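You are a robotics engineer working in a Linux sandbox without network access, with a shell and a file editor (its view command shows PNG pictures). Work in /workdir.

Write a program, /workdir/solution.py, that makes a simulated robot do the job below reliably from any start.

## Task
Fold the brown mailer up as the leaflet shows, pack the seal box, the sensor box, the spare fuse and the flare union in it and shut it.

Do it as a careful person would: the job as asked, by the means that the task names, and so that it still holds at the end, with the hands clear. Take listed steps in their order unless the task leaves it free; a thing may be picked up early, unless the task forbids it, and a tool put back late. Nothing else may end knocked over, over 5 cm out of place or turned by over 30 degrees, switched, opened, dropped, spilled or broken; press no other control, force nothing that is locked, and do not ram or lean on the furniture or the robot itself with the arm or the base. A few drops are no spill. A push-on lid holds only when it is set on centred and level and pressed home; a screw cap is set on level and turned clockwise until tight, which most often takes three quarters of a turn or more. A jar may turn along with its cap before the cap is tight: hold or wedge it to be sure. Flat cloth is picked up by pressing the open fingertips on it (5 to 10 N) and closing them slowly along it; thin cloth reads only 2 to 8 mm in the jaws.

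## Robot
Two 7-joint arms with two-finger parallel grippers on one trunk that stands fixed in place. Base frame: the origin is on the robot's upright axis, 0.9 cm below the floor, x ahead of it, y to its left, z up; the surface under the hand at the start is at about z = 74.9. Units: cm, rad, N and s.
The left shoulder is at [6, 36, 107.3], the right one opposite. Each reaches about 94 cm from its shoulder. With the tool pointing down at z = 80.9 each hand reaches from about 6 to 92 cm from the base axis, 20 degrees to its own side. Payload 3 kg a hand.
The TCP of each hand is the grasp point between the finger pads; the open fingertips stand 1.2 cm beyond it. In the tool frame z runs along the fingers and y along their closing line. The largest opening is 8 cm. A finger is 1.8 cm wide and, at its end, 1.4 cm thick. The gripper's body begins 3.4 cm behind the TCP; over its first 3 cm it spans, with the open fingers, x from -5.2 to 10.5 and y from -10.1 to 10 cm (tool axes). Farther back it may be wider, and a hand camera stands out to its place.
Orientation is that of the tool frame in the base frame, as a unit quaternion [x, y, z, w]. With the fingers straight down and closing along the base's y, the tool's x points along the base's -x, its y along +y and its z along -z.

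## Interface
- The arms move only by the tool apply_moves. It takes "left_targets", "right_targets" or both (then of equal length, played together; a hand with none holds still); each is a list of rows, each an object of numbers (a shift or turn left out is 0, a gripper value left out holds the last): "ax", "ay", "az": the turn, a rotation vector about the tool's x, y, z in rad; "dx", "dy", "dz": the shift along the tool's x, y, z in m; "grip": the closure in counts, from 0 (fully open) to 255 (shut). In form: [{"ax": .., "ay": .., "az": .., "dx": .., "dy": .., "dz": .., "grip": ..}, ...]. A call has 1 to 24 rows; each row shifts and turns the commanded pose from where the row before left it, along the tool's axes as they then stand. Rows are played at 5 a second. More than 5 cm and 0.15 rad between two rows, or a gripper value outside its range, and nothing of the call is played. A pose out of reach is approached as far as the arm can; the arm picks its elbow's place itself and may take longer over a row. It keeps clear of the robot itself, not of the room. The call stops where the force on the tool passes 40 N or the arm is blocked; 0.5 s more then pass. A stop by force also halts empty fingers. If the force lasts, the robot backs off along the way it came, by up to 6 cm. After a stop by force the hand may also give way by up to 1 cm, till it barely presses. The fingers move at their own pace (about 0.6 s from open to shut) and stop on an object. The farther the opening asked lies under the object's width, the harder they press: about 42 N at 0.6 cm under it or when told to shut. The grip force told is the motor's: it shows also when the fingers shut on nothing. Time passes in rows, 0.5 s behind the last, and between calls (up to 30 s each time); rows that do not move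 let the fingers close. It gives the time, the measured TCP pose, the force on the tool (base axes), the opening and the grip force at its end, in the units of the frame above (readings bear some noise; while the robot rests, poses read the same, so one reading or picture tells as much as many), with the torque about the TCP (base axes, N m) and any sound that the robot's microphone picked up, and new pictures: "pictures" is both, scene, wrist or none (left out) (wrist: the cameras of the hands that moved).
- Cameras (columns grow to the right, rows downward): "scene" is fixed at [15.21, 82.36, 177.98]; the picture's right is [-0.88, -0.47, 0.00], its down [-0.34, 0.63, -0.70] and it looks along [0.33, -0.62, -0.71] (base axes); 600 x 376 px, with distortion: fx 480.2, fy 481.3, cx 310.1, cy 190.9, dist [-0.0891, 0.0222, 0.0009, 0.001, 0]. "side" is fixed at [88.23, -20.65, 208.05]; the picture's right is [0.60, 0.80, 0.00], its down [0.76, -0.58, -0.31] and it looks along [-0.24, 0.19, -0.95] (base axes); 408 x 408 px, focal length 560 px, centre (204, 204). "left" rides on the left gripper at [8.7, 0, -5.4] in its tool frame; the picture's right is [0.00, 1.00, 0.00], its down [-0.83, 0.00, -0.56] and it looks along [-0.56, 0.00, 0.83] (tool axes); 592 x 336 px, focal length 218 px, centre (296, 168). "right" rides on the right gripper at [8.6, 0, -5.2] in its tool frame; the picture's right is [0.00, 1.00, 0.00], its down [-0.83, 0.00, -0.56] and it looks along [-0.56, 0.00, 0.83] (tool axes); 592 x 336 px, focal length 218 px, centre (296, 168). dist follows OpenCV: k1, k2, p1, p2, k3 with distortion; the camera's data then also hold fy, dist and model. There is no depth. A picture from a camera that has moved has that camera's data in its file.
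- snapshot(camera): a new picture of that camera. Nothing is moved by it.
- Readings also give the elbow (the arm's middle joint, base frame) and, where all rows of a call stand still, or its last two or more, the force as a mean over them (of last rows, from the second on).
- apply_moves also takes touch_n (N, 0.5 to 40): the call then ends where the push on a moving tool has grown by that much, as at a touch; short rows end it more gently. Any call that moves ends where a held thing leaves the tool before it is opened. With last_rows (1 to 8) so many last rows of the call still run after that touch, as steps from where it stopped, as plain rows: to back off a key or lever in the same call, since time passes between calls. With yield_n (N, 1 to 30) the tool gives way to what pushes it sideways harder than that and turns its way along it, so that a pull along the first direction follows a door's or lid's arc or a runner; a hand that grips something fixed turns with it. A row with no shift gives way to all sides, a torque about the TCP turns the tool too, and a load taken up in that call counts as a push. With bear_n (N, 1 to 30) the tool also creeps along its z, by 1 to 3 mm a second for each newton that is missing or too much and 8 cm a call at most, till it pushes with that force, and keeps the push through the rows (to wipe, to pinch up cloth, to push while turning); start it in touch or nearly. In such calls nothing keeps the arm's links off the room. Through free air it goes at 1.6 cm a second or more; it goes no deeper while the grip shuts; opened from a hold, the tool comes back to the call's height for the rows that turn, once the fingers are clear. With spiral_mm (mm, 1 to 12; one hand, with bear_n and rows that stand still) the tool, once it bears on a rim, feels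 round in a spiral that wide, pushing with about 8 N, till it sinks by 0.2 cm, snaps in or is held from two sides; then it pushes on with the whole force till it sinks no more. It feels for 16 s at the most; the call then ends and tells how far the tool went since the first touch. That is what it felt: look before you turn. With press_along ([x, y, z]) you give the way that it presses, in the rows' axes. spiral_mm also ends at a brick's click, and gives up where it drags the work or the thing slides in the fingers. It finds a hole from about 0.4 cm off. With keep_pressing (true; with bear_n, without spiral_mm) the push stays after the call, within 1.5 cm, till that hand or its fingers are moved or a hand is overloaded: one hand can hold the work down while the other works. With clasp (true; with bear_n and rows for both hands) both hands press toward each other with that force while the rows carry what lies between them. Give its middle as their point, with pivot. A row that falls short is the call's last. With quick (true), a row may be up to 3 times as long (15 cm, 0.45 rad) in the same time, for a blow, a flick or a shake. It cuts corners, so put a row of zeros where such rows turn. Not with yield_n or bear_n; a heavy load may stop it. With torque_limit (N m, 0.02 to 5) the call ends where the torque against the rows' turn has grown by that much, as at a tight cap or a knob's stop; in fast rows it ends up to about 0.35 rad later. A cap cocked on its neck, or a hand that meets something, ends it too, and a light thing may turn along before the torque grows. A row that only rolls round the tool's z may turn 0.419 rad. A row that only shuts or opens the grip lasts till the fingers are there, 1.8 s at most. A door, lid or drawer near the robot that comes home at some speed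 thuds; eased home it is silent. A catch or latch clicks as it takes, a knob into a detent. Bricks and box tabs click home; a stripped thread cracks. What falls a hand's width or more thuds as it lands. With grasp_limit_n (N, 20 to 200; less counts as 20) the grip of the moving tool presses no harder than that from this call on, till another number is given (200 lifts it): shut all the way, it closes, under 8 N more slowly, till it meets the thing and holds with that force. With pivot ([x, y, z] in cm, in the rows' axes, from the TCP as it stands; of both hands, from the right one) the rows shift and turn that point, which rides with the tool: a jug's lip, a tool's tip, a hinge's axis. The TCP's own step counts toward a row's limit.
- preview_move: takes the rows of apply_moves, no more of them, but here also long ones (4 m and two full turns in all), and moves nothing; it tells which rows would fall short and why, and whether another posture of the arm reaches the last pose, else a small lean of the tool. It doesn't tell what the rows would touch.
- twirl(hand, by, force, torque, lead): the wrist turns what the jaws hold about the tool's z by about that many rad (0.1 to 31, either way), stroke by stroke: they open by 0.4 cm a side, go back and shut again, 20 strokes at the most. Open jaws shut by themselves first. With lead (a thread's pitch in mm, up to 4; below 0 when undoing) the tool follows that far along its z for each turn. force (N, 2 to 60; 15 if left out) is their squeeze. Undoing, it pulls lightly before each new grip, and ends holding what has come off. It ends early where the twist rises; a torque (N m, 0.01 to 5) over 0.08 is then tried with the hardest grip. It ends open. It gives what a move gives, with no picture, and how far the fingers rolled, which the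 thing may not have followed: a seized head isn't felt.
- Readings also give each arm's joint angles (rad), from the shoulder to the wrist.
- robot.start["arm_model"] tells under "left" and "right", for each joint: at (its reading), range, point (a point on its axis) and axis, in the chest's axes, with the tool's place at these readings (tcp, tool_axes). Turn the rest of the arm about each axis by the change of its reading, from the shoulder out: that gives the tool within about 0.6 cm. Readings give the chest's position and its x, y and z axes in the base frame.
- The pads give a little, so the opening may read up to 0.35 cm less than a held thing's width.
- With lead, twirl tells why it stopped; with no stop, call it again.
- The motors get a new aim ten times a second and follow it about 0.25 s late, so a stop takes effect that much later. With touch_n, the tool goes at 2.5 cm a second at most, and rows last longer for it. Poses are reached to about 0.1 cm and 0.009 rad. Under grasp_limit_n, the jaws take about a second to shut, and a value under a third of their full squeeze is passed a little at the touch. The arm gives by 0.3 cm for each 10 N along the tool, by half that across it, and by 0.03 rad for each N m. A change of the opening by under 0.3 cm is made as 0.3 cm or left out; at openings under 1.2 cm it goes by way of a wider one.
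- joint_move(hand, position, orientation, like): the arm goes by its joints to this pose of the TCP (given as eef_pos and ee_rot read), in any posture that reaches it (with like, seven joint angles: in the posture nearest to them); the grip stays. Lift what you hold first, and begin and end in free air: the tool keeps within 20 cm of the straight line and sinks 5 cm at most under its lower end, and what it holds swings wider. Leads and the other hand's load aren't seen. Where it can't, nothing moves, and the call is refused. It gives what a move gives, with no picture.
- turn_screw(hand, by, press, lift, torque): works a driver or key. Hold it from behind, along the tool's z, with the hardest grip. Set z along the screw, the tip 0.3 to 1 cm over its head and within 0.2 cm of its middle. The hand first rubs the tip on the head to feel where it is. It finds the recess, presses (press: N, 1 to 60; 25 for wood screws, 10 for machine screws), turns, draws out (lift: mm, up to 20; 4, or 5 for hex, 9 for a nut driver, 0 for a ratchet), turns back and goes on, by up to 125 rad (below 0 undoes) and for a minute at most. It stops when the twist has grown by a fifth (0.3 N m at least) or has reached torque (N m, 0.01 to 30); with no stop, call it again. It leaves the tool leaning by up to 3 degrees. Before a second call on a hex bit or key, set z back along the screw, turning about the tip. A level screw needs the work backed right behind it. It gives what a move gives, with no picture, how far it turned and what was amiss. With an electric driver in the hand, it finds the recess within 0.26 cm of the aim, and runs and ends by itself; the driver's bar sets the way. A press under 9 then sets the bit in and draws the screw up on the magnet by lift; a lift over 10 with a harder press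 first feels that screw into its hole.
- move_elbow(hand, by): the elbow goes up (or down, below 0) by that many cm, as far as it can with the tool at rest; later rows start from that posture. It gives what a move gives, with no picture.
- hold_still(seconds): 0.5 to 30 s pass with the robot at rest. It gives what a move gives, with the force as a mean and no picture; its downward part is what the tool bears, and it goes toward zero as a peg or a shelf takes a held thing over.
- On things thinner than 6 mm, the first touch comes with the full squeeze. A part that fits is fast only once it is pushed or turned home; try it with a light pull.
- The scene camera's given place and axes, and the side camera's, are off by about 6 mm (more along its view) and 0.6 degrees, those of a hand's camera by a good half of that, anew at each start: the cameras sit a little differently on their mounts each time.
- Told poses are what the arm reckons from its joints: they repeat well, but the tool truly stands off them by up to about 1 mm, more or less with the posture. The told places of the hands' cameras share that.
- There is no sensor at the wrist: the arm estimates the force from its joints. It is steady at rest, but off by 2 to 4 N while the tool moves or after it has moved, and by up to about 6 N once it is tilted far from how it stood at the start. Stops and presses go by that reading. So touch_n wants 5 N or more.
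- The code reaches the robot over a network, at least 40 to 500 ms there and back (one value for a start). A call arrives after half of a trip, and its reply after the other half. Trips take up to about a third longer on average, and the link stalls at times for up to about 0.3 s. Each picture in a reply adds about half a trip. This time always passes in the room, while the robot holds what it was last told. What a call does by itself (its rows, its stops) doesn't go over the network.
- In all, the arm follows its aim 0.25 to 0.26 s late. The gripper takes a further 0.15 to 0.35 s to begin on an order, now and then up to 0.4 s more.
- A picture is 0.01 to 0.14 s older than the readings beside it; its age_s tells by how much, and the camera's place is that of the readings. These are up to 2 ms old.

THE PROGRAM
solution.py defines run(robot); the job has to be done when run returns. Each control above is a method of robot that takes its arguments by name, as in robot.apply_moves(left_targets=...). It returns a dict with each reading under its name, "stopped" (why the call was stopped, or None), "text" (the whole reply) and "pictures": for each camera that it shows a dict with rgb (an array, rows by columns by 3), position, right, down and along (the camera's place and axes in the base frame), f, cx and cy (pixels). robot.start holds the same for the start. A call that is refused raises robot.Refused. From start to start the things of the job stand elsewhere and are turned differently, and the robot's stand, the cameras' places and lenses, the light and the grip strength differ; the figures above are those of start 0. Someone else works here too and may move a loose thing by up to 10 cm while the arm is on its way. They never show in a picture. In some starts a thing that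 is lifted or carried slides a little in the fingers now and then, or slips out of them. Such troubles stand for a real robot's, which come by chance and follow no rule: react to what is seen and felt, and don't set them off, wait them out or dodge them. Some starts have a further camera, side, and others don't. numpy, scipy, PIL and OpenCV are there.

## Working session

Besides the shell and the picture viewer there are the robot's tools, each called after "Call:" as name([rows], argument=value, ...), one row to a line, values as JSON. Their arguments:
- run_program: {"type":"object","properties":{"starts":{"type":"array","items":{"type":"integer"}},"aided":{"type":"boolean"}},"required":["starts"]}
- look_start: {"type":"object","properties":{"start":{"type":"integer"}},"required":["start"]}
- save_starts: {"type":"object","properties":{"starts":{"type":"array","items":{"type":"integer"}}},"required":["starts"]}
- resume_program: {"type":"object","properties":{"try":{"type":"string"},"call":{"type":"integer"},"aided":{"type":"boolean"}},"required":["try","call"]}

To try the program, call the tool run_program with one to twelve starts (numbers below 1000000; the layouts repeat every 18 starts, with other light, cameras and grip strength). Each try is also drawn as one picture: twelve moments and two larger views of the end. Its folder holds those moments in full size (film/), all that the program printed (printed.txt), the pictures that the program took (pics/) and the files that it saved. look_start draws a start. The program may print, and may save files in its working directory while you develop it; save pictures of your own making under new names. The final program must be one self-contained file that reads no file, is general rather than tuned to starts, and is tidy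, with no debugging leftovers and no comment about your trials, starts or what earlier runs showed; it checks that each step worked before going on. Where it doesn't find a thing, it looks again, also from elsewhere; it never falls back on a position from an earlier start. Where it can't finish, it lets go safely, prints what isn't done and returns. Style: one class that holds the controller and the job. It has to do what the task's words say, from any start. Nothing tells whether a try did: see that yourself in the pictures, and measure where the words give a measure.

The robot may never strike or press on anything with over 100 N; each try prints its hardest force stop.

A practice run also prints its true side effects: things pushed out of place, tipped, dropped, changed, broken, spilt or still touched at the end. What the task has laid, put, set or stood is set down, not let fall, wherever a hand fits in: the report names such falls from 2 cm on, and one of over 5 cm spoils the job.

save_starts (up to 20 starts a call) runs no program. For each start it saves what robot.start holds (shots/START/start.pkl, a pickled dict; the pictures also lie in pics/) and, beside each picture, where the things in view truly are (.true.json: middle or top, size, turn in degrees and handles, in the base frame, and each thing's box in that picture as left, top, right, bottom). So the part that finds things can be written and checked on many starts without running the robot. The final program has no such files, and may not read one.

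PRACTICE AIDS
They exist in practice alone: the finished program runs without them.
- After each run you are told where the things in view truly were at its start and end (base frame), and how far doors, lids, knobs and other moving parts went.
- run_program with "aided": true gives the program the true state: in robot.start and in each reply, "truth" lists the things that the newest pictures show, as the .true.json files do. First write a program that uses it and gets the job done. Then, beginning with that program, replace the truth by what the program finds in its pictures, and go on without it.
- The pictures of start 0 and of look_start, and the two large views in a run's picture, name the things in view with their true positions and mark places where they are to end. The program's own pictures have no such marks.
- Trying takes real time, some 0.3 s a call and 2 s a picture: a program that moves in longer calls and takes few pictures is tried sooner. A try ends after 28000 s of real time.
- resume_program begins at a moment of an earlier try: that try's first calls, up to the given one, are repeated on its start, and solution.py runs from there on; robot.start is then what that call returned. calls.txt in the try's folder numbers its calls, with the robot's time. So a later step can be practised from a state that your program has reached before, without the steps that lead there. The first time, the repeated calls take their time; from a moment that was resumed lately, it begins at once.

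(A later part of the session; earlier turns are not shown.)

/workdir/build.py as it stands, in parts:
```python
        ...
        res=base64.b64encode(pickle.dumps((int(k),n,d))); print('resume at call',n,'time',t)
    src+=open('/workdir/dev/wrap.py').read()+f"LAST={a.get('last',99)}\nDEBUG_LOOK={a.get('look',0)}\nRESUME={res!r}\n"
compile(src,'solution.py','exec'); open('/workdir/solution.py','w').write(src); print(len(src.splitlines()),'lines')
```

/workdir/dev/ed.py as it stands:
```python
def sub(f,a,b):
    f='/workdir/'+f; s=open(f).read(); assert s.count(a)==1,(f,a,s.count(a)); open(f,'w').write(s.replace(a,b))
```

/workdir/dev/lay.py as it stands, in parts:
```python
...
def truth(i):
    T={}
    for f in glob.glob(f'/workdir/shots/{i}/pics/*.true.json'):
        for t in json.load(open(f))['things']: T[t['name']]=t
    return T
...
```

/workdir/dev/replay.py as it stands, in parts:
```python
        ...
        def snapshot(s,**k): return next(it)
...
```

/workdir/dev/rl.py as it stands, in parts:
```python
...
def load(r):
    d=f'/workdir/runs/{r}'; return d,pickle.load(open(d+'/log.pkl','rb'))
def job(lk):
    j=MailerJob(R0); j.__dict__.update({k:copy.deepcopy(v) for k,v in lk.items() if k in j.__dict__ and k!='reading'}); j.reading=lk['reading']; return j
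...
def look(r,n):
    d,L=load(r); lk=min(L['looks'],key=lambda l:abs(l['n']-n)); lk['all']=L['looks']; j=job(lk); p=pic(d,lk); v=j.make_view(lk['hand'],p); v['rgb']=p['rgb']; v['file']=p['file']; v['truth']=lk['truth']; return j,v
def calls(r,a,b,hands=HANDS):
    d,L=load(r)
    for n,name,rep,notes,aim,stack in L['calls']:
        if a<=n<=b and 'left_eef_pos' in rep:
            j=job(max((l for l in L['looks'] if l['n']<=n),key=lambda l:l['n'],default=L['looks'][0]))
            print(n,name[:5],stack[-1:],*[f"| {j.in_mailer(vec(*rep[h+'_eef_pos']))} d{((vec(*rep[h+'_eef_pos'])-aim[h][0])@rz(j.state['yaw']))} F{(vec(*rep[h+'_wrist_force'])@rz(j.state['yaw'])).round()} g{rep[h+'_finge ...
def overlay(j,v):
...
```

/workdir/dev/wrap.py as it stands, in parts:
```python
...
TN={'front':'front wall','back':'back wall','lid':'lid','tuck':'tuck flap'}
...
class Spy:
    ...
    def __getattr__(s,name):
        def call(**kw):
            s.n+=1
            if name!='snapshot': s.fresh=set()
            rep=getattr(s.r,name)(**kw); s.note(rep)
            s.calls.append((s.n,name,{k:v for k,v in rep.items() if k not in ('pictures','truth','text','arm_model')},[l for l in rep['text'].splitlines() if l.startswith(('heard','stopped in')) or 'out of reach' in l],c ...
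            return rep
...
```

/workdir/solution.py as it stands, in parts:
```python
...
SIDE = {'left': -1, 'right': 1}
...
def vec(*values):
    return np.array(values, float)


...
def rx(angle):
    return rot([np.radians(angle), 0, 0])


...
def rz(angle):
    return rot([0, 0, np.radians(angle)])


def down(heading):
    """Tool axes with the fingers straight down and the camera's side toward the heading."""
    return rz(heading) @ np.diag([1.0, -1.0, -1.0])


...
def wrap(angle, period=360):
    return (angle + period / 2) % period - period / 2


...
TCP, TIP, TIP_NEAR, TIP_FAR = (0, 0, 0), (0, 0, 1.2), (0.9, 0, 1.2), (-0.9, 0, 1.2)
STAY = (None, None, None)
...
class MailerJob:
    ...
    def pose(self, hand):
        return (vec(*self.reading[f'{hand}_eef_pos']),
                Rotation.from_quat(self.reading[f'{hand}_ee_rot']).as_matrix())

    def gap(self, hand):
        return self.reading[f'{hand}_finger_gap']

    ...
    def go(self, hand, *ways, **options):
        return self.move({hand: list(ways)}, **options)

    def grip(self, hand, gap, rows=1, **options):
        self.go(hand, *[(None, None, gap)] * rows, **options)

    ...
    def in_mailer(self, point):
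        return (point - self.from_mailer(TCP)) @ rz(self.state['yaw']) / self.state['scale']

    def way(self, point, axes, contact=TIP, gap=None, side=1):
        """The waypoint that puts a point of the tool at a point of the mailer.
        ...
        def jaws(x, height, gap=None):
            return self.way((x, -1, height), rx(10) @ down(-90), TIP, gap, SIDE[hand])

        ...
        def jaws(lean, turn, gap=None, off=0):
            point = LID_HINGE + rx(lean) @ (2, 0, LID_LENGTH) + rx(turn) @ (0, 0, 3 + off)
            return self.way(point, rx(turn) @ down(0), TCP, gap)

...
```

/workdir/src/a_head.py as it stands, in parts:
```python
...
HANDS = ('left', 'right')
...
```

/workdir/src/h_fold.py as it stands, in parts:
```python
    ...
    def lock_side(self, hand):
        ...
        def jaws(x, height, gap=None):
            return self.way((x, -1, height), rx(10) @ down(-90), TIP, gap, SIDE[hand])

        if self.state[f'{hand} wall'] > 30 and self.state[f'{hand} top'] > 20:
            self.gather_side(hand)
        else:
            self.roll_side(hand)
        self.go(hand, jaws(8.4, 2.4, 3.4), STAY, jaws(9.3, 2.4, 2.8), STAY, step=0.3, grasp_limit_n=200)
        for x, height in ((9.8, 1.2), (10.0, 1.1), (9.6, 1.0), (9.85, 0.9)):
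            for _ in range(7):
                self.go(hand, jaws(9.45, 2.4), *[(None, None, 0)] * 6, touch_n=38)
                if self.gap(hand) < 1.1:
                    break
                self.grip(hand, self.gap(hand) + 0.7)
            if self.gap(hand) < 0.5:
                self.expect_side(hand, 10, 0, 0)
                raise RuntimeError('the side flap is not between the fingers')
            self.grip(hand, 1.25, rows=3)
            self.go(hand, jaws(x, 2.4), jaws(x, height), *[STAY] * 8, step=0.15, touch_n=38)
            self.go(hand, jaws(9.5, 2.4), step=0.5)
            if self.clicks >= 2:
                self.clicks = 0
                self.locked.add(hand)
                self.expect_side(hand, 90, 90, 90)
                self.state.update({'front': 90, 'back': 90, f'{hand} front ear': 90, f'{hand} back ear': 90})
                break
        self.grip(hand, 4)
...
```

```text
truly, at the start (base frame, cm): brown mailer middle [57.0, 19.2, 73.7], turned -134.0 degrees; seal box middle [46.0, 37.6, 74.4], turned -149.0 degrees; brown mailer inside top [57.3, 19.0, 73.8], turned -134.0 degrees; sensor box middle [41.5, 49.0, 74.5], turned 46.0 degrees; spare fuse middle [79.2, -9.0, 74.7], turned 109.0 degrees; flare union middle [68.9, -9.9, 74.5], turned 175.0 degrees; brown mailer left front ear middle [59.3, 33.7, 73.7], turned to -0.0 degrees (shut 90.0, open 0.0); brown mailer right inner wall middle [43.6, 5.4, 73.7], turned to 0.0 degrees (shut 90.0, open 0.0); brown mailer right back ear middle [54.8, 4.7, 73.7], turned to 0.0 degrees (shut 90.0, open 0.0); brown mailer front wall middle [50.8, 25.2, 73.7], turned to 0.0 degrees (shut 90.0, open 0.0); brown mailer right lid wing middle [61.8, -0.5, 73.7], turned to 0.0 degrees (shut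 90.0, open 0.0); brown mailer right wall top middle [45.8, 7.7, 73.7], turned to 0.0 degrees (shut 90.0, open 0.0); brown mailer right outer wall middle [48.1, 10.0, 73.7], turned to -0.0 degrees (shut 90.0, open 0.0); brown mailer left outer wall middle [65.9, 28.4, 73.7], turned to -0.0 degrees (shut 90.0, open 0.0); brown mailer left wall top middle [68.2, 30.8, 73.7], turned to 0.0 degrees (shut 90.0, open 0.0); brown mailer left inner wall middle [70.4, 33.1, 73.7], turned to 0.0 degrees (shut 90.0, open 0.0)
truly, at the end (base frame, cm): brown mailer middle [54.9, 3.8, 73.7], turned -90.0 degrees; seal box middle [46.0, 37.6, 74.4], turned -149.0 degrees; brown mailer inside top [55.3, 3.8, 73.8], turned -90.0 degrees; sensor box middle [41.5, 49.0, 74.5], turned 46.0 degrees; spare fuse middle [76.0, -29.2, 74.7], turned 180.0 degrees; flare union middle [64.4, -32.6, 74.5], turned -180.0 degrees; brown mailer left front ear middle [47.9, 15.4, 76.5], turned to -35.3 degrees (shut 90.0, open 0.0); brown mailer left inner wall middle [55.0, 23.1, 73.9], turned to 1.0 degrees (shut 90.0, open 0.0); brown mailer left wall top middle [55.0, 19.9, 73.7], turned to 1.2 degrees (shut 90.0, open 0.0); brown mailer left lid wing middle [60.8, 14.7, 85.1], turned to 0.0 degrees (shut 90.0, open 0.0); brown mailer left outer wall middle [55.0, 16.6, 73.7], turned to 0.7 degrees (shut 90.0, open 0.0); brown mailer left back ear middle [61.8, 15.5, 76.5], turned to -28.0 degrees (shut 90.0, open 0.0); brown mailer front wall middle [49.3, 3.8, 76.6], turned to 89.9 degrees (shut 90.0, open 0.0); brown mailer lid middle [60.7, 3.8, 85.1], turned to 0.7 degrees (shut 90.0, open 0.0); brown mailer tuck flap middle [60.7, 3.8, 93.1], turned to 1.4 degrees (shut 90.0, open 0.0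); brown mailer right lid wing middle [60.7, -7.1, 85.1], turned to 0.1 degrees (shut 90.0, open 0.0)
truly, parts that move: brown mailer left front ear turns from 90 (shut) to 0 (open) degrees: -0 at the start, -63.5 to -0 on the way, -35.3 at the end; brown mailer right inner wall turns from 90 (shut) to 0 (open) degrees: 0 at the start, -0.1 to 111.8 on the way, 64.8 at the end; brown mailer right back ear turns from 90 (shut) to 0 (open) degrees: 0 at the start, -52.8 to 150.6 on the way, 89.4 at the end; brown mailer front wall turns from 90 (shut) to 0 (open) degrees: 0 at the start, 0 to 157 on the way, 89.9 at the end; brown mailer right lid wing turns from 90 (shut) to 0 (open) degrees: 0 at the start, 0 to 0.2 on the way, 0.1 at the end; brown mailer right wall top turns from 90 (shut) to 0 (open) degrees: 0 at the start, 0 to 99 on the way, 52.9 at the end; brown mailer right outer wall turns from 90 (shut) to 0 (open) degrees: -0 at the start, -0 to 90.4 on the way, 88 at the end; brown mailer left outer wall turns from 90 (shut) to 0 (open) degrees: -0 at the start, -0 to 3.2 on the way, 0.7 at the end
Stopped: could not lock the right side. Not done: folding the mailer, packing it, shutting it.
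```

```bash
cd /workdir/dev && python - <<'E'
from rl import *
def lk(r,hand,mx=14):
    d,L=load(r); ns=[c[0] for c in L['calls'] if c[5][-1:]==['lock_side']]; m=L['marks'][10][0] if 10 in L['marks'] else 9999
    ns=[n for n in ns if (n<m)==(hand=='right')][:mx]; print(r,hand); calls(r,ns[0],ns[-1],(hand,))
lk('039_start16','right',17); lk('039_start114','right',9); lk('039_start125','right'); lk('039_start125','left')
for r in ('109','120','123'):
    d,L=load('039_start'+r)
    for c in L['calls']:
        if any('click' in x for x in c[3]): print(r,end=' '); calls('039_start'+r,c[0],c[0],(('right',) if c[0]<L['marks'][10][0] else ('left',)))
for d in sorted(glob.glob('../runs/03[6-9]*')):
    d,L=load(d[8:]); print(d[14:],[max([c[2].get(h+'_grip_force',0) for c in L['calls']]) for h in HANDS],end='; ')
E
```

```text
039_start16 right
184 apply ['lock_side'] | [ 9.1  -1.12  3.62] d[-0.15  0.05  0.03] F[-4.  1. -1.] g2.84
185 apply ['lock_side'] | [ 9.44 -1.02  3.84] d[0.04 0.15 0.26] F[ 3. -0.  6.] g0.92
186 apply ['lock_side'] | [ 9.46 -1.04  3.85] d[0.06 0.13 0.27] F[ 1.  1. -1.] g1.22
187 apply ['lock_side'] | [ 9.52 -1.07  3.25] d[-0.23  0.1   0.87] F[ 2. -3. 18.] g1.22
188 apply ['lock_side'] | [ 9.39 -1.02  3.66] d[-0.06  0.15  0.07] F[ 1.  0. -1.] g1.22
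189 apply ['lock_side'] | [ 9.41 -1.02  3.66] d[0.01 0.15 0.07] F[ 3.  0. -2.] g0.92
190 apply ['lock_side'] | [ 9.32 -1.03  3.68] d[-0.08  0.14  0.09] F[-0.  1. -1.] g1.29
191 apply ['lock_side'] | [ 9.55 -1.07  3.26] d[-0.4   0.1   0.98] F[-5. -2. 21.] g1.29
192 apply ['lock_side'] | [ 9.43 -1.1   3.59] d[-0.02  0.07  0.  ] F[-0.  1. -2.] g1.29
193 apply ['lock_side'] | [ 9.44 -1.03  3.64] d[0.04 0.14 0.05] F[ 4.  0. -0.] g0.92
194 apply ['lock_side'] | [ 9.27 -1.07  3.67] d[-0.13  0.1   0.08] F[-2. -1.  2.] g1.29
195 apply ['lock_side'] | [ 9.33 -1.05  3.27] d[-0.22  0.12  1.09] F[ 2. -5. 25.] g1.29
196 apply ['lock_side'] | [ 9.39 -1.07  3.55] d[-0.06  0.1  -0.04] F[-2.  1.  1.] g1.29
197 apply ['lock_side'] | [ 9.44 -1.02  3.57] d[ 0.04  0.15 -0.02] F[4. 0. 1.] g0.92
198 apply ['lock_side'] | [ 9.37 -1.05  3.68] d[-0.03  0.12  0.09] F[-2. -0.  0.] g1.25
199 apply ['lock_side'] | [ 9.48 -1.04  3.26] d[-0.32  0.13  1.18] F[-1. -5. 24.] g1.29
200 apply ['lock_side'] | [ 9.42 -1.01  3.62] d[-0.03  0.16  0.03] F[-2.  0. -3.] g1.25
039_start114 right
172 apply ['lock_side'] | [ 9.18 -1.15  3.59] d[-0.07  0.02  0.01] F[-6. -1. -2.] g2.85
173 apply ['lock_side'] | [ 9.5  -1.06  3.85] d[0.1  0.11 0.27] F[ 0. -1.  4.] g0.92
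174 apply ['lock_side'] | [ 9.54 -1.09  3.85] d[0.14 0.08 0.27] F[-2.  1. -1.] g1.22
175 apply ['lock_side'] | [ 9.59 -1.11  3.24] d[-0.16  0.06  0.86] F[-3. -2. 17.] g1.22
176 apply ['lock_side'] | [ 9.47 -1.09  3.6 ] d[0.02 0.08 0.02] F[-2.  1. -2.] g1.22
177 apply ['lock_side'] | [ 9.45 -1.04  3.61] d[0.05 0.13 0.03] F[ 1.  1. -1.] g0.92
178 apply ['lock_side'] | [ 9.36 -1.06  3.62] d[-0.04  0.11  0.04] F[-4.  0. -1.] g1.27
179 apply ['lock_side'] | [ 9.58 -1.15  3.24] d[-0.37  0.02  0.96] F[-5. -4. 20.] g1.27
180 apply ['lock_side'] | [ 9.49 -1.1   3.53] d[ 0.04  0.07 -0.05] F[-0.  0. -5.] g1.27
039_start125 right
200 apply ['lock_side'] | [ 9.23 -1.18  3.58] d[-0.03  0.01 -0.  ] F[-3. -0. -2.] g2.89
201 apply ['lock_side'] | [ 9.49 -1.09  3.78] d[0.08 0.1  0.2 ] F[ 2. -1.  4.] g0.93
202 apply ['lock_side'] | [ 9.5  -1.11  3.78] d[0.09 0.08 0.2 ] F[ 1. -0. -2.] g1.22
203 apply ['lock_side'] | [ 9.67 -1.13  3.07] d[-0.09  0.06  0.69] F[ 3. -3. 16.] g1.22 heard: click, click
204 apply ['lock_side'] | [ 9.59 -1.07  3.63] d[0.13 0.12 0.05] F[ 3. -1. -2.] g1.22
205 apply ['lock_side'] | [ 9.47 -1.1   3.65] d[0.01 0.09 0.07] F[ 3. -1. -3.] g4.03
206 apply ['lock_side'] | [20.07 -1.15 15.15] d[ 0.11  0.06 -0.02] F[ 1.  1. -1.] g4.03
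039_start125 left
247 apply ['lock_side'] | [-9.17 -1.24  3.66] d[ 0.13 -0.03  0.08] F[ 4. -0.  1.] g2.66
248 apply ['lock_side'] | [-9.51 -1.2   3.83] d[-0.06  0.01  0.25] F[-3. -1.  8.] g0.93
249 apply ['lock_side'] | [-9.52 -1.22  3.84] d[-0.07 -0.01  0.26] F[-2. -0.  1.] g1.22
250 apply ['lock_side'] | [-9.64 -1.17  3.04] d[0.17 0.04 0.66] F[ 0. -2. 15.] g1.22 heard: click, click
251 apply ['lock_side'] | [-9.55 -1.19  3.63] d[-0.05  0.02  0.05] F[-1.  0.  1.] g1.22
252 apply ['lock_side'] | [-9.55 -1.19  3.63] d[-0.05  0.02  0.05] F[-1.  0.  1.] g4.03
253 apply ['lock_side'] | [-20.11  -1.2   15.29] d[-0.1   0.    0.12] F[-0. -0.  0.] g4.03
109 241 apply ['lock_side'] | [ 9.58 -1.13  3.07] d[-0.06  0.1   0.7 ] F[-0. -2. 14.] g1.22 heard: click, click
109 288 apply ['lock_side'] | [-9.66 -1.06  2.99] d[0.12 0.16 0.62] F[ 4. -4. 13.] g1.22 heard: click, click
120 229 apply ['lock_side'] | [ 9.57 -1.14  3.05] d[-0.2   0.06  0.67] F[-2. -4. 14.] g1.22 heard: click, click
120 280 apply ['lock_side'] | [-9.71 -1.22  3.06] d[ 0.28 -0.01  0.78] F[ 3. -4. 15.] g1.25 heard: click, click
123 245 apply ['lock_side'] | [ 9.94 -1.12  3.1 ] d[-0.13  0.1   0.82] F[-4. -5. 16.] g1.32 heard: click, click
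036_start0 [20.2, 21.0]; 036_start3 [26.8, 26.7]; 037_start0 [42.8, 42.6]; 037_start16 [0.3, 21.3]; 037_start2 [0.5, 16.7]; 037_start5 [25.7, 25.6]; 038_start13 [45.8, 44.9]; 038_start16 [43.7, 43.7]; 038_start2 [27.5, 27.7]; 038_start8 [27.8, 27.6]; 039_start109 [38.6, 38.7]; 039_start112 [45.7, 45.3]; 039_start114 [42.8, 42.8]; 039_start115 [30.9, 30.4]; 039_start117 [28.7, 28.3]; 039_start118 [0.2, 0.2]; 039_start119 [29.8, 29.6]; 039_start120 [43.7, 43.7]; 039_start122 [21.8, 21.6]; 039_start123 [25.8, 25.7]; 039_start125 [38.7, 38.7]; 039_start16 [43.9, 43.6]; 
```

```bash
cd /workdir/dev && cat > x.py <<'E'
"""x.py RUN CALL file.py : solution.py = src + wrap + experiment(j) begun from the logged state at that call"""
import sys,glob,pickle,base64
r,n,f=sys.argv[1],int(sys.argv[2]),sys.argv[3]
L=pickle.load(open(f'/workdir/runs/{r}/log.pkl','rb'))
lk=max((l for l in L['looks'] if l['n']<=n),key=lambda l:l['n']); c=[c for c in L['calls'] if c[0]==n][0]
d={k:lk[k] for k in ('state','tints','calibrated','table_origin','table_yaw','table_outline','parts','packed','locked','exits')}; d['aim']=c[4]
if len(c)>6: d.update(c[6])
src=''.join(open(f).read() for f in sorted(glob.glob('/workdir/src/*.py')))+open('/workdir/dev/wrap.py').read()
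src+=f"LAST=99\nDEBUG_LOOK=0\nRESUME={base64.b64encode(pickle.dumps((0,n,d)))!r}\n"+'''
def T(j,tag,hand,*names,cams=('scene',)):
    for c in cams: j.robot.snapshot(camera=c)
    tr=[j.robot.truth['brown mailer '+TN[n]]['now'] if 'brown mailer '+TN[n] in j.robot.fresh else None for n in names]; R=rz(j.state['yaw'])
    print(j.robot.n,tag,j.in_mailer(j.pose(hand)[0]),'d',(j.pose(hand)[0]-j.aim[hand][0])@R,'F',(vec(*j.reading[hand+'_wrist_force'])@R).round(),'g',j.gap(hand),j.reading[hand+'_grip_force'],*tr,'clicks',j.clicks,(j.reading['stopped'] or '')[:90])
'''+open(f).read()+"\nDev.run=experiment\n"
compile(src,'s','exec'); open('/workdir/solution.py','w').write(src)
E
python - <<'E'
from ed import sub
sub('dev/wrap.py',"copy.deepcopy(s.job.aim),list(s.job.stack)))","copy.deepcopy(s.job.aim),list(s.job.stack),{k:copy.deepcopy(getattr(s.job,k)) for k in ('state','exits','locked')}))")
sub('dev/rl.py',"for n,name,rep,notes,aim,stack in L['calls']:","for n,name,rep,notes,aim,stack,*more in L['calls']:")
sub('dev/rl.py',"            print(n,name[:5]","            if more: j.state=more[0]['state']\n            print(n,name[:5]")
E
cat > x1.py <<'E'
def experiment(j):
    h='right'; jaws=lambda x,z,g=None:j.way((x,-1,z),rx(10)@down(-90),TIP,g,SIDE[h])
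    t=lambda tag:T(j,tag,h,h+' wall',h+' top',h+' liner',cams=('scene','left'))
    t('squeezed')
    j.grip(h,1.25,rows=3); t('loose')
    j.go(h,jaws(9.5,2.15),STAY,step=.2); t('low')
    for x in (9.8,10.1,10.4):
        j.go(h,jaws(x,2.15),STAY,step=.1,touch_n=38); t(f'x{x}')
    j.go(h,jaws(9.5,2.15),STAY,step=.2)
    for g in (1.1,1.0,.95,.9):
        j.grip(h,1.5,rows=2); j.grip(h,g,rows=4); t(f'g{g}')
    j.grip(h,0,rows=4); t('shut')
    j.grip(h,0,rows=4,grasp_limit_n=20); t('limit20')
    for z in (1.7,1.4,1.1,.9,.7):
        ok=j.go(h,jaws(9.5,z),*[STAY]*5,step=.1,touch_n=38); t(f'z{z}')
        if j.clicks or not ok: break
E
python x.py 039_start16 185 x1.py
```

```text
(no output)
```

Call:
resume_program(try="039_start16", call=185, aided=true)

```text
start 16: the program ran to its end; ended at 492 s after 49 calls; force stops 0; side effects: kit mailer front is still touched; kit mailer right side is still touched; kit mailer right inner is still touched; picture: runs/040_start16/film.png
truly, at the start (base frame, cm): brown mailer middle [57.0, 19.2, 73.7], turned -134.0 degrees; seal box middle [46.0, 37.6, 74.4], turned -149.0 degrees; brown mailer inside top [57.3, 19.0, 73.8], turned -134.0 degrees; sensor box middle [41.5, 49.0, 74.5], turned 46.0 degrees; spare fuse middle [79.2, -9.0, 74.7], turned 109.0 degrees; flare union middle [68.9, -9.9, 74.5], turned 175.0 degrees; brown mailer left front ear middle [59.3, 33.7, 73.7], turned to -0.0 degrees (shut 90.0, open 0.0); brown mailer right inner wall middle [43.6, 5.4, 73.7], turned to 0.0 degrees (shut 90.0, open 0.0); brown mailer right back ear middle [54.8, 4.7, 73.7], turned to 0.0 degrees (shut 90.0, open 0.0); brown mailer front wall middle [50.8, 25.2, 73.7], turned to 0.0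 degrees (shut 90.0, open 0.0); brown mailer right lid wing middle [61.8, -0.5, 73.7], turned to 0.0 degrees (shut 90.0, open 0.0); brown mailer right wall top middle [45.8, 7.7, 73.7], turned to 0.0 degrees (shut 90.0, open 0.0); brown mailer right outer wall middle [48.1, 10.0, 73.7], turned to -0.0 degrees (shut 90.0, open 0.0); brown mailer left outer wall middle [65.9, 28.4, 73.7], turned to -0.0 degrees (shut 90.0, open 0.0); brown mailer left wall top middle [68.2, 30.8, 73.7], turned to 0.0 degrees (shut 90.0, open 0.0); brown mailer left inner wall middle [70.4, 33.1, 73.7], turned to 0.0 degrees (shut 90.0, open 0.0)
truly, at the end (base frame, cm): brown mailer middle [55.0, 3.9, 73.7], turned -90.0 degrees; seal box middle [46.0, 37.6, 74.4], turned -149.0 degrees; brown mailer inside top [55.4, 3.9, 73.8], turned -90.0 degrees; sensor box middle [41.5, 49.0, 74.5], turned 46.0 degrees; spare fuse middle [76.0, -29.2, 74.7], turned 180.0 degrees; flare union middle [64.4, -32.6, 74.5], turned -180.0 degrees; brown mailer right inner wall middle [55.0, -5.3, 76.8], turned to 100.1 degrees (shut 90.0, open 0.0); brown mailer right outer wall middle [55.0, -5.9, 76.6], turned to 90.1 degrees (shut 90.0, open 0.0); brown mailer right front ear middle [51.8, -5.6, 76.5], turned to 89.7 degrees (shut 90.0, open 0.0); brown mailer right wall top middle [55.0, -5.6, 79.6], turned to 80.2 degrees (shut 90.0, open 0.0); brown mailer right back ear middle [58.1, -5.6, 76.4], turned to 89.7 degrees (shut 90.0, open 0.0); brown mailer left front ear middle [47.9, 15.4, 76.5], turned to -35.3 degrees (shut 90.0, open 0.0); brown mailer front wall middle [49.3, 3.9, 76.6], turned to 89.7 degrees (shut 90.0, open 0.0); brown mailer left outer wall middle [55.0, 16.7, 73.7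], turned to 0.7 degrees (shut 90.0, open 0.0); brown mailer right lid wing middle [60.3, -7.0, 85.1], turned to 0.1 degrees (shut 90.0, open 0.0); brown mailer back wall middle [60.6, 3.9, 76.6], turned to 90.9 degrees (shut 90.0, open 0.0)
truly, parts that move: brown mailer left front ear turns from 90 (shut) to 0 (open) degrees: -0 at the start, -63.5 to -0 on the way, -35.3 at the end; brown mailer right inner wall turns from 90 (shut) to 0 (open) degrees: 0 at the start, -0.1 to 110.5 on the way, 100.1 at the end; brown mailer right back ear turns from 90 (shut) to 0 (open) degrees: 0 at the start, -52.8 to 150.6 on the way, 89.7 at the end; brown mailer front wall turns from 90 (shut) to 0 (open) degrees: 0 at the start, 0 to 157 on the way, 89.7 at the end; brown mailer right lid wing turns from 90 (shut) to 0 (open) degrees: 0 at the start, 0 to 0.2 on the way, 0.1 at the end; brown mailer right wall top turns from 90 (shut) to 0 (open) degrees: 0 at the start, 0 to 99 on the way, 80.2 at the end; brown mailer right outer wall turns from 90 (shut) to 0 (open) degrees: -0 at the start, -0 to 90.4 on the way, 90.1 at the end; brown mailer left outer wall turns from 90 (shut) to 0 (open) degrees: -0 at the start, -0 to 3.2 on the way, 0.7 at the end
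187 squeezed [ 9.44 -1.02  3.84] d [0.04 0.15 0.26] F [ 3. -0.  6.] g 0.92 42.7 90.0 69.6 110.5 clicks 0 
190 loose [ 9.44 -1.04  3.84] d [0.04 0.13 0.26] F [ 0.  1. -1.] g 1.22 0.1 89.8 69.6 108.0 clicks 0 
193 low [ 9.41 -1.17  3.41] d [-0.09  0.04  0.08] F [1. 1. 1.] g 1.22 0.3 89.8 69.6 108.0 clicks 0 
196 x9.8 [ 9.58 -1.18  3.42] d [-0.22  0.03  0.09] F [-3.  1. -0.] g 1.25 3.1 89.8 69.6 108.0 clicks 0 
199 x10.1 [ 9.72 -1.22  3.42] d [-0.38 -0.01  0.09] F [-7.  1. -0.] g 1.29 3.7 89.8 69.6 108.2 clicks 0 
202 x10.4 [ 9.94 -1.29  3.5 ] d [-0.46 -0.08  0.17] F [-9.  0.  0.] g 1.32 5.2 89.9 69.3 109.6 clicks 0 
207 g1.1 [ 9.48 -1.07  3.41] d [-0.02  0.14  0.08] F [ 0. -1.  1.] g 1.12 0.9 89.7 76.4 102.7 clicks 0 
211 g1.0 [ 9.47 -1.09  3.41] d [-0.03  0.12  0.08] F [-0. -1.  1.] g 1.06 0.2 89.7 77.3 102.4 clicks 0 
215 g0.95 [ 9.47 -1.09  3.41] d [-0.03  0.12  0.08] F [-0. -1.  1.] g 0.96 3.4 89.7 78.3 102.0 clicks 0 
219 g0.9 [ 9.47 -1.08  3.41] d [-0.03  0.13  0.08] F [ 1. -1.  1.] g 0.92 43.3 89.7 78.7 101.7 clicks 0 
222 shut [ 9.46 -1.08  3.4 ] d [-0.04  0.13  0.07] F [ 1. -0.  1.] g 0.92 42.8 89.7 78.7 101.7 clicks 0 
225 limit20 [ 9.47 -1.07  3.4 ] d [-0.03  0.14  0.07] F [-2. -0.  1.] g 0.92 21.8 89.7 78.6 101.7 clicks 0 
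228 z1.7 [ 9.46 -1.07  3.4 ] d [-0.04  0.14  0.52] F [ 2. -3. 11.] g 0.92 21.9 89.9 78.7 101.7 clicks 0 
231 z1.4 [ 9.46 -1.07  3.39] d [-0.04  0.14  0.81] F [ 1. -1. 17.] g 0.92 22.6 89.7 79.3 101.1 clicks 0 
234 z1.1 [ 9.44 -1.06  3.35] d [-0.06  0.15  1.07] F [ 3. -6. 25.] g 0.92 22.1 90.1 80.2 100.1 clicks 2
```

```bash
cd /workdir/dev && cat > x1.py <<'E'
def experiment(j):
    h='right'; jaws=lambda x,z,g=None:j.way((x,-1,z),rx(10)@down(-90),TIP,g,SIDE[h])
    t=lambda tag:T(j,tag,h,h+' wall',h+' top',h+' liner',cams=('left',))
    j.grip(h,1.25,rows=3); t('loose')
    for x,z in ((10.4,2.6),(10.55,2.6),(10.7,2.6),(10.7,2.4),(10.7,2.2),(10.5,2.0),(9.55,1.8),(9.55,1.2),(9.55,1.0),(9.5,2.4)):
        j.go(h,jaws(x,z),STAY,step=.15,touch_n=38); t(f'{x},{z}')
    j.grip(h,4); t('open'); print(j.robot.truth['brown mailer'])
E
python x.py 039_start16 185 x1.py
```

```text
(no output)
```

Call:
resume_program(try="039_start16", call=185, aided=true)

```text
start 16: the program ran to its end; ended at 467 s after 24 calls; force stops 0; side effects: kit mailer front is still touched; picture: runs/041_start16/film.png
truly, at the start (base frame, cm): brown mailer middle [57.0, 19.2, 73.7], turned -134.0 degrees; seal box middle [46.0, 37.6, 74.4], turned -149.0 degrees; brown mailer inside top [57.3, 19.0, 73.8], turned -134.0 degrees; sensor box middle [41.5, 49.0, 74.5], turned 46.0 degrees; spare fuse middle [79.2, -9.0, 74.7], turned 109.0 degrees; flare union middle [68.9, -9.9, 74.5], turned 175.0 degrees; brown mailer left front ear middle [59.3, 33.7, 73.7], turned to -0.0 degrees (shut 90.0, open 0.0); brown mailer right inner wall middle [43.6, 5.4, 73.7], turned to 0.0 degrees (shut 90.0, open 0.0); brown mailer right back ear middle [54.8, 4.7, 73.7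], turned to 0.0 degrees (shut 90.0, open 0.0); brown mailer front wall middle [50.8, 25.2, 73.7], turned to 0.0 degrees (shut 90.0, open 0.0); brown mailer right lid wing middle [61.8, -0.5, 73.7], turned to 0.0 degrees (shut 90.0, open 0.0); brown mailer right wall top middle [45.8, 7.7, 73.7], turned to 0.0 degrees (shut 90.0, open 0.0); brown mailer right outer wall middle [48.1, 10.0, 73.7], turned to -0.0 degrees (shut 90.0, open 0.0); brown mailer left outer wall middle [65.9, 28.4, 73.7], turned to -0.0 degrees (shut 90.0, open 0.0); brown mailer left wall top middle [68.2, 30.8, 73.7], turned to 0.0 degrees (shut 90.0, open 0.0); brown mailer left inner wall middle [70.4, 33.1, 73.7], turned to 0.0 degrees (shut 90.0, open 0.0)
truly, at the end (base frame, cm): brown mailer middle [55.0, 3.9, 73.7], turned -90.0 degrees; seal box middle [46.0, 37.6, 74.4], turned -149.0 degrees; brown mailer inside top [55.4, 3.9, 73.8], turned -90.0 degrees; sensor box middle [41.5, 49.0, 74.5], turned 46.0 degrees; spare fuse middle [76.0, -29.2, 74.7], turned 180.0 degrees; flare union middle [64.4, -32.6, 74.5], turned -180.0 degrees; brown mailer right inner wall middle [54.9, -5.3, 76.7], turned to 91.4 degrees (shut 90.0, open 0.0); brown mailer right outer wall middle [54.9, -6.0, 76.6], turned to 89.5 degrees (shut 90.0, open 0.0); brown mailer right front ear middle [51.8, -5.6, 76.5], turned to 89.5 degrees (shut 90.0, open 0.0); brown mailer right wall top middle [54.9, -5.6, 79.6], turned to 87.9 degrees (shut 90.0, open 0.0); brown mailer right back ear middle [58.1, -5.6, 76.4], turned to 89.5 degrees (shut 90.0, open 0.0); brown mailer left front ear middle [47.9, 15.4, 76.5], turned to -35.3 degrees (shut 90.0, open 0.0); brown mailer front wall middle [49.3,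 3.9, 76.6], turned to 89.9 degrees (shut 90.0, open 0.0); brown mailer left outer wall middle [55.0, 16.7, 73.7], turned to 0.8 degrees (shut 90.0, open 0.0); brown mailer right lid wing middle [60.3, -7.0, 85.1], turned to 0.1 degrees (shut 90.0, open 0.0); brown mailer back wall middle [60.6, 3.9, 76.6], turned to 90.9 degrees (shut 90.0, open 0.0)
truly, parts that move: brown mailer left front ear turns from 90 (shut) to 0 (open) degrees: -0 at the start, -35.3 to -0 on the way, -35.3 at the end; brown mailer right inner wall turns from 90 (shut) to 0 (open) degrees: 0 at the start, 0 to 110.4 on the way, 91.4 at the end; brown mailer right back ear turns from 90 (shut) to 0 (open) degrees: 0 at the start, 0 to 90 on the way, 89.5 at the end; brown mailer front wall turns from 90 (shut) to 0 (open) degrees: 0 at the start, 0 to 89.9 on the way, 89.9 at the end; brown mailer right lid wing turns from 90 (shut) to 0 (open) degrees: 0 at the start, 0 to 0.1 on the way, 0.1 at the end; brown mailer right wall top turns from 90 (shut) to 0 (open) degrees: 0 at the start, 0 to 89 on the way, 87.9 at the end; brown mailer right outer wall turns from 90 (shut) to 0 (open) degrees: -0 at the start, -0 to 90.4 on the way, 89.5 at the end; brown mailer left outer wall turns from 90 (shut) to 0 (open) degrees: -0 at the start, -0 to 0.8 on the way, 0.8 at the end
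187 loose [ 9.46 -1.04  3.85] d [0.06 0.13 0.27] F [ 1.  1. -1.] g 1.22 0.1 89.8 69.6 108.5 clicks 0 
189 10.4,2.6 [ 9.93 -1.24  3.86] d [-0.47 -0.03  0.08] F [-8.  0. -1.] g 1.32 4.6 89.9 69.4 109.0 clicks 0 
191 10.55,2.6 [10.01 -1.26  3.89] d [-0.54 -0.05  0.11] F [-10.  -1.  -1.] g 1.35 5.4 89.9 69.3 109.5 clicks 0 
193 10.7,2.6 [10.15 -1.29  3.9 ] d [-0.55 -0.08  0.12] F [-11.  -2.  -0.] g 1.35 6.2 90.0 70.1 110.0 clicks 0 
195 10.7,2.4 [10.14 -1.24  3.81] d [-0.56 -0.03  0.23] F [-10.  -3.   1.] g 1.35 6.5 89.9 70.7 109.3 clicks 0 
197 10.7,2.2 [10.1  -1.25  3.7 ] d [-0.6  -0.04  0.32] F [-10.  -1.   4.] g 1.35 6.1 89.8 73.5 106.7 clicks 0 
199 10.5,2.0 [10.05 -1.2   3.52] d [-0.45  0.01  0.34] F [-6. -2.  6.] g 1.32 4.5 89.7 79.1 101.2 clicks 0 
201 9.55,1.8 [ 9.57 -1.04  3.15] d [0.02 0.17 0.17] F [ 2. -2.  5.] g 1.22 0.2 90.4 80.2 99.1 clicks 2 
203 9.55,1.2 [ 9.5  -1.04  3.01] d [-0.05  0.17  0.63] F [ 3. -5. 17.] g 1.22 0.0 90.4 89.0 91.4 clicks 2 
205 9.55,1.0 [ 9.49 -1.04  3.01] d [-0.06  0.17  0.83] F [ 4. -6. 22.] g 1.22 0.0 90.4 89.0 91.4 clicks 2 
207 9.5,2.4 [ 9.38 -1.13  3.64] d [-0.12  0.08  0.05] F [ 0. -1.  0.] g 1.22 0.0 89.5 87.9 91.4 clicks 2 
209 open [ 9.39 -1.14  3.63] d [-0.11  0.07  0.04] F [ 0. -1.  1.] g 4.03 0.2 89.5 87.9 91.4 clicks 2 
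{'name': 'brown mailer', 'centre': [55.0, 3.9, 73.7], 'size': [19.6, 11.3, 0.3], 'yaw': -90.0, 'tilt': 0, 'foot_top_z': [73.5, 73.8]}
```

```bash
cd /workdir && python dev/sum.py 039 | cut -c1-330 | grep -v "row=\|low="
```

```text
##### 039_start109 480 t1033 real 1801 cpu 18
206 t458 fit 0.77 (54.9,0.3,-90.0) err -0.11 0.05 0.02 -0.0 tilt 0 bw=81/91
233 t523 fit 0.96 (54.9,0.4,-90.0) err -0.14 0.41 -0.08 0.0 tilt 0
369 t808 !! the spare fuse is not where it was ['<lambda>:1430', 'pack:915', 'pick:820']
397 t845 fit 0.98 (54.8,0.3,-90.5) err -0.10 0.04 0.02 -0.5 tilt 0 tf=-9/-2
466 t1012 !! stopped in row 3 (left hand): the force on the tool passed its limit at 40 N  ['shut_lid:1363']
479 t1029 fit 0.76 (54.8,0.3,-90.8) err -0.06 0.13 0.02 0.2 tilt 0 l=106/71 tf=52/102
   bw=31 fw=95 bw=92 rbe=90 rfe=91/89 lbe=89 lfe=91/89 llw=92 rlw=93 tf=54/52 | end l=106/71 tf=52/102 llw=97 rlw=96/95 rwt=90/86 | F raise_front:30 | confirm (0.64, 0.07, '126') (0.92, 0.12, '422')
##### 039_start112 247 t526 real 1086 cpu 10
241 t520 !! could not lock the right side ['run:1443', 'fold_box:1423']
##### 039_start114 248 t517 real 988 cpu 10
242 t511 !! could not lock the right side ['run:1443', 'fold_box:1423']
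##### 039_start115 260 t582 real 1115 cpu 10
254 t575 !! could not lock the right side ['run:1443', 'fold_box:1423']
##### 039_start117 287 t593 real 1136 cpu 11
281 t587 !! could not lock the right side ['run:1443', 'fold_box:1423']
##### 039_start118 222 t168 real 187 cpu 7
35 t30 !! the seal box was not found ['clear_a_part:859', 'search_part:714']
55 t45 !! the seal box was not found ['clear_a_part:859', 'search_part:714']
75 t58 !! the seal box was not found ['clear_a_part:859', 'search_part:714']
95 t72 !! the seal box was not found ['clear_a_part:859', 'search_part:714']
115 t88 !! the seal box was not found ['clear_a_part:859', 'search_part:714']
135 t104 !! the seal box was not found ['clear_a_part:859', 'search_part:714']
155 t119 !! the seal box was not found ['clear_a_part:859', 'search_part:714']
175 t135 !! the seal box was not found ['clear_a_part:859', 'search_part:714']
195 t149 !! the seal box was not found ['clear_a_part:859', 'search_part:714']
215 t165 !! the seal box was not found ['clear_a_part:859', 'search_part:714']
220 t168 !! could not clear the table ['run:1443', 'fold_box:1415']
   | end | F | confirm (0.83, 0.07, '12') (0.83, 0.07, '12')
##### 039_start119 261 t552 real 1052 cpu 10
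255 t545 !! could not lock the right side ['run:1443', 'fold_box:1423']
##### 039_start120 456 t1028 real 1655 cpu 18
453 t1019 fit 0.99 (54.9,1.0,-90.3) err -0.08 0.02 -0.00 -0.3 tilt 0 llw=90/97
   bw=32 fw=94 bw=93 rbe=89 rfe=91/89 lbe=89 lfe=90/88 llw=92 rlw=94 tf=51/52 | end l=86/91 tf=91/88 llw=90 rlw=90/96 | F | confirm (0.62, 0.19, '166') (0.7, 0.21, '145')
##### 039_start122 301 t697 real 1206 cpu 11
269 t617 fit 0.96 (55.0,0.4,-89.6) err -0.04 0.47 -0.03 0.4 tilt 0
295 t688 fit 0.96 (55.0,0.5,-89.4) err 0.01 0.42 -0.03 0.6 tilt 0
295 t688 !! could not lock the right side ['run:1443', 'fold_box:1423']
##### 039_start123 365 t788 real 1525 cpu 12
262 t529 fit 0.99 (54.7,-0.9,-90.4) err -0.14 -0.00 0.01 -0.4 tilt 0 rwt=90/81 riw=90/98
271 t564 fit 1.00 (54.6,-0.8,-90.3) err -0.17 0.06 0.01 -0.3 tilt 0 rwt=90/81 riw=90/98
272 t564 fit 1.00 (54.6,-0.8,-90.4) err -0.18 0.05 0.01 -0.4 tilt 0 rwt=90/81 riw=90/98
279 t594 fit 0.99 (54.7,-0.8,-90.3) err -0.12 0.11 0.01 -0.3 tilt 0 rwt=90/81 riw=90/98
280 t594 fit 1.00 (54.7,-0.8,-90.3) err -0.12 0.12 0.01 -0.3 tilt 0 rwt=90/81 riw=90/98
309 t661 fit 0.98 (54.6,-0.9,-90.2) err -0.15 -0.07 0.01 -0.2 tilt 0 rwt=90/81 riw=90/98
334 t719 fit 0.99 (54.7,-0.9,-90.2) err -0.15 -0.10 0.01 -0.2 tilt 0 rwt=90/81 riw=90/98
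359 t782 fit 0.99 (54.6,-0.9,-90.2) err -0.12 -0.11 0.01 -0.2 tilt 0 rwt=90/81 riw=90/98
359 t782 !! could not lock the left side ['run:1443', 'fold_box:1423']
##### 039_start125 426 t867 real 1376 cpu 18
   bw=30 fw=92/94 bw=90 rbe=90 rfe=92/90 lbe=89 lfe=91/89 llw=94 rlw=94 tf=52/53 | end l=86/92 tf=91/88 llw=90 rlw=90/95 | F | confirm (0.61, 0.19, '12') (0.78, 0.21, '140')
##### 039_start16 260 t627 real 1137 cpu 10
254 t618 !! could not lock the right side ['run:1443', 'fold_box:1423']
```

```bash
cd /workdir/dev && python - <<'E'
from ed import sub
sub('src/h_fold.py',"for x, height in ((9.8, 1.2), (10.0, 1.1), (9.6, 1.0), (9.85, 0.9)):","for outward in (10.9, 11.2, 11.5):")
sub('src/h_fold.py',"self.go(hand, jaws(x, 2.4), jaws(x, height), *[STAY] * 8, step=0.15, touch_n=38)","""self.go(hand, jaws(outward, 2.6), STAY, jaws(outward, 2.0), step=0.15, touch_n=38)
            self.go(hand, jaws(9.55, 1.8), jaws(9.55, 1.15), *[STAY] * 6, step=0.15, touch_n=38)""")
from rl import *
calls('039_start109',455,472)
calls('039_start120',440,452)
E
tail -22 ../runs/039_start109/log.txt | cut -c1-260
python - <<'E'
from rl import *
ims=[]
for r,n in (('039_start109',467),('039_start109',468),('039_start109',479),('039_start120',455),('039_start118',20),('039_start118',23)):
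    j,v=look(r,n); ims.append(v['rgb'][...,::-1]); print(n,v['hand'])
cv2.imwrite('../v/a.png',np.vstack([np.hstack(ims[i:i+2]) for i in (0,2,4)]))
E
```

```text
455 apply ['fold_tuck'] | [-10.97   0.19   6.71] d[-0.    0.19  0.71] F[ 3. -3. 19.] g6.99 | [ 2.09  7.7  18.84] d[ 0.07 -0.03  0.02] F[ 1. -1. -2.] g5.02
456 apply ['fold_tuck'] | [-10.97   0.19   6.71] d[-0.    0.19  0.71] F[ 2. -3. 19.] g6.99 | [12.    3.94 28.19] d[-0.01 -0.02 -0.01] F[ 1. -0.  0.] g5.02
457 apply [] | [-10.96   0.19   6.7 ] d[0.01 0.19 0.7 ] F[ 2. -4. 20.] g6.99 | [25.22 -0.71 30.92] d[ 0.08 -0.04 -0.04] F[ 1.  0. -2.] g5.02
460 joint ['shut_lid'] | [-11.05   0.08   6.7 ] d[0.01 0.19 0.7 ] F[ 2. -2. 18.] g6.99 | [25.14 -0.81 30.9 ] d[ 0.09  0.   -0.06] F[ 1.  0. -1.] g5.02
461 apply ['shut_lid'] | [-11.08   0.09   6.69] d[-0.02  0.2   0.69] F[ 1. -4. 19.] g6.99 | [ 0.07 15.53 18.66] d[ 0.07 -0.03 -0.05] F[ 1. -0. -2.] g6.35
462 apply ['shut_lid'] | [-11.09   0.09   6.69] d[-0.03  0.2   0.69] F[ 1. -3. 18.] g6.99 | [ 0.03  4.88 19.31] d[ 0.04 -0.   -0.05] F[-0.  0.  0.] g6.31
463 apply ['shut_lid'] | [-11.09   0.09   6.68] d[-0.03  0.2   0.68] F[ 1. -3. 18.] g6.99 | [-0.03 -1.91 13.07] d[-0.01 -0.04 -0.  ] F[ 1. -0.  1.] g6.35
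464 apply ['shut_lid'] | [-11.08   0.09   6.68] d[-0.02  0.2   0.68] F[ 2. -1. 16.] g6.95 | [-0.06 -0.27 11.04] d[-0.05 -0.16  0.45] F[ 2. -6. 12.] g6.38
465 apply ['shut_lid'] | [-11.09   0.1    6.68] d[-0.03  0.21  0.68] F[ 2. -2. 17.] g6.95 | [-0.06 -1.87  8.28] d[-0.04 -0.06  0.18] F[-1. -3.  6.] g6.42
466 apply ['shut_lid'] | [-11.08   0.07   6.73] d[-0.02  0.18  0.73] F[ 3. -1.  1.] g6.99 | [-0.03 -2.09  8.56] d[-0.01  2.68  1.67] F[ 0. -0.  0.] g6.35 stopped in row 3 (left hand): the force on the tool passed i
469 apply [] | [-11.09   0.07   6.72] d[-0.04  0.19  0.72] F[ 2. -1.  2.] g6.99 | [-0.01 -2.1   8.55] d[ 0.   -0.01 -0.01] F[-0. -1. -1.] g7.83
470 apply [] | [-11.09   0.08   6.71] d[-0.04  0.2   0.71] F[ 2. -1.  2.] g6.99 | [-0.  -2.7 13.5] d[ 0.   -0.09 -0.02] F[ 1. -0. -1.] g7.83
471 apply [] | [-11.09   0.07   6.72] d[-0.04  0.19  0.72] F[ 2. -1.  1.] g6.99 | [-0.04 -2.55 25.99] d[-0.03  0.06  0.03] F[ 1. -2. -1.] g7.83
472 apply [] | [-11.08   0.07   8.13] d[-0.03  0.19  0.63] F[ 2. -1.  0.] g6.99 | [-0.01 -2.54 25.92] d[ 0.    0.07 -0.04] F[ 1. -2. -1.] g7.83
440 joint ['shut_lid'] | [-11.01   0.09   6.69] d[0.01 0.13 0.69] F[-3. -2. 16.] g6.99 | [25.38 -0.99 30.88] d[-0.01  0.04 -0.08] F[-2.  1. -0.] g5.02
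441 apply ['shut_lid'] | [-11.03   0.09   6.68] d[-0.01  0.13  0.68] F[-3. -3. 17.] g6.99 | [-0.08 14.89 19.16] d[-0.07  0.01  0.07] F[-1. -0.  1.] g6.31
442 apply ['shut_lid'] | [-11.04   0.1    6.68] d[-0.02  0.14  0.68] F[-3. -2. 17.] g6.99 | [-0.04  4.59 19.24] d[-0.04  0.07  0.03] F[-2.  0.  1.] g6.31
443 apply ['shut_lid'] | [-11.04   0.1    6.67] d[-0.02  0.14  0.67] F[-3. -2. 16.] g6.99 | [-0.03 -1.85 13.12] d[-0.04  0.02  0.04] F[-2. -1.  2.] g6.35
444 apply ['shut_lid'] | [-11.05   0.1    6.67] d[-0.03  0.14  0.67] F[-3. -2. 17.] g6.95 | [-0.13 -0.18 10.97] d[-0.14 -0.07  0.37] F[-2. -3. 12.] g6.38
445 apply ['shut_lid'] | [-11.04   0.11   6.66] d[-0.02  0.15  0.66] F[-4. -2. 16.] g6.99 | [-0.13 -1.71  8.34] d[-0.14  0.1   0.24] F[-2.  0.  4.] g6.42
446 apply ['shut_lid'] | [-11.04   0.09   6.65] d[-0.02  0.13  0.65] F[-3. -1. 16.] g6.99 | [-0.04 -4.71  7.09] d[-0.05  0.05  0.21] F[-2.  0.  5.] g6.31
447 hold_ ['shut_lid'] | [-11.04   0.1    6.65] d[-0.02  0.14  0.65] F[-4. -1. 16.] g6.99 | [-0.04 -4.71  7.09] d[-0.05  0.05  0.21] F[-2. -0.  6.] g6.31
448 apply ['shut_lid'] | [-11.04   0.1    6.65] d[-0.02  0.14  0.65] F[-3. -1. 15.] g6.99 | [ 0.01 -2.98 17.22] d[-0.    0.01  0.02] F[-1.  1.  1.] g6.31
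449 apply ['shut_lid'] | [-11.    -0.1    7.43] d[ 0.02 -0.06 -0.06] F[-3.  1. -1.] g6.99 | [ 0.01 -2.98 17.22] d[-0.    0.01  0.02] F[-1.  0.  1.] g6.31
450 apply ['shut_lid'] | [-18.94  -0.05  16.97] d[ 0.08 -0.02 -0.03] F[-2.  0. -2.] g6.99 | [ 0.02 -2.98 17.21] d[0.01 0.01 0.01] F[-1. -0.  1.] g6.31
451 apply [] | [-24.5   -1.04  30.92] d[ 0.04 -0.03 -0.04] F[-1. -1. -1.] g6.99 | [25.37 -0.98 30.97] d[-0.02 -0.03  0.01] F[-1.  1.  1.] g6.31
414 t884 fit 0.99 (54.7,0.3,-90.6) err -0.12 0.02 0.02 0.4 tilt 0 l=-21 tf=-8 llw=92 rwt=90/86
414 t884 == step 19 fold the right wing crease
415 t884 fit 0.99 (54.7,0.3,-90.5) err -0.10 0.01 0.02 0.5 tilt 0 l=-21 tf=-7 llw=92 rwt=90/86
422 t900   confirm 0.92 0.12
426 t905 fit 0.92 (54.6,0.4,-90.5) err -0.13 0.12 0.02 -0.5 tilt 0 l=-21 tf=-7 llw=92 rwt=90/86
426 t905   hold_front left 1 -90 Fmax 6 2
433 t927   fold_wing right Fmax 8 4
435 t930 fit 0.96 (54.6,0.4,-90.8) err -0.13 0.08 0.02 0.2 tilt 0 l=-22 tf=-7 llw=93 rlw=93 rwt=90/86
437 t935 == step 20 fold the tuck crease
440 t938 fit 0.97 (54.6,0.3,-90.7) err -0.13 0.05 0.02 0.3 tilt 0 l=-22 tf=-5/-1 llw=97/96 rlw=96/95 rwt=90/86
444 t947   confirm 0.9 0.08
447 t951 fit 0.98 (54.6,0.3,-90.9) err -0.14 0.04 0.02 0.1 tilt 0 l=-22/-20 tf=-5/-1 llw=97/96 rlw=96
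456 t985   fold_tuck Fmax 21 3
458 t988 fit 0.99 (54.7,0.3,-90.7) err -0.12 0.06 0.02 -0.7 tilt 0 l=-21/-18 tf=54/52 llw=97/96 rlw=96
458 t988 == step 21 shut the lid
459 t988 fit 0.99 (54.7,0.3,-90.7) err -0.11 0.07 0.02 -0.7 tilt 0 l=-22/-18 tf=56/52 llw=97/96 rlw=96
466 t1012   shut_lid Fmax 20 13 stopped in row 3 (left hand): the force on the tool passed its limit at 40 N (the readings are from after the 
466 t1012 !! RuntimeError: stopped in row 3 (left hand): the force on the tool passed its limit at 40 N (the readings are from after the stop); the commanded pose is now the measured one ['shut_lid:1363']
468 t1012 at failure (54.7,0.3,-90.7) err -0.21 0.07 0.02 0.3 tilt 0 l=-22/71 tf=56/102 llw=97/96 rlw=96/95
477 t1025 fit 0.89 (54.9,0.2,-90.8) err -0.02 0.01 0.02 0.2 tilt 0 l=114 tf=52 llw=97/96 rlw=96/95 rwt=90/86
479 t1029 fit 0.76 (54.8,0.3,-90.8) err -0.06 0.13 0.02 0.2 tilt 0 l=106/71 tf=52/102 llw=97 rlw=96/95 rwt=90/86
480 t1033 real 1801 cpu 18
467 left
468 right
479 right
455 right
20 right
23 right
```

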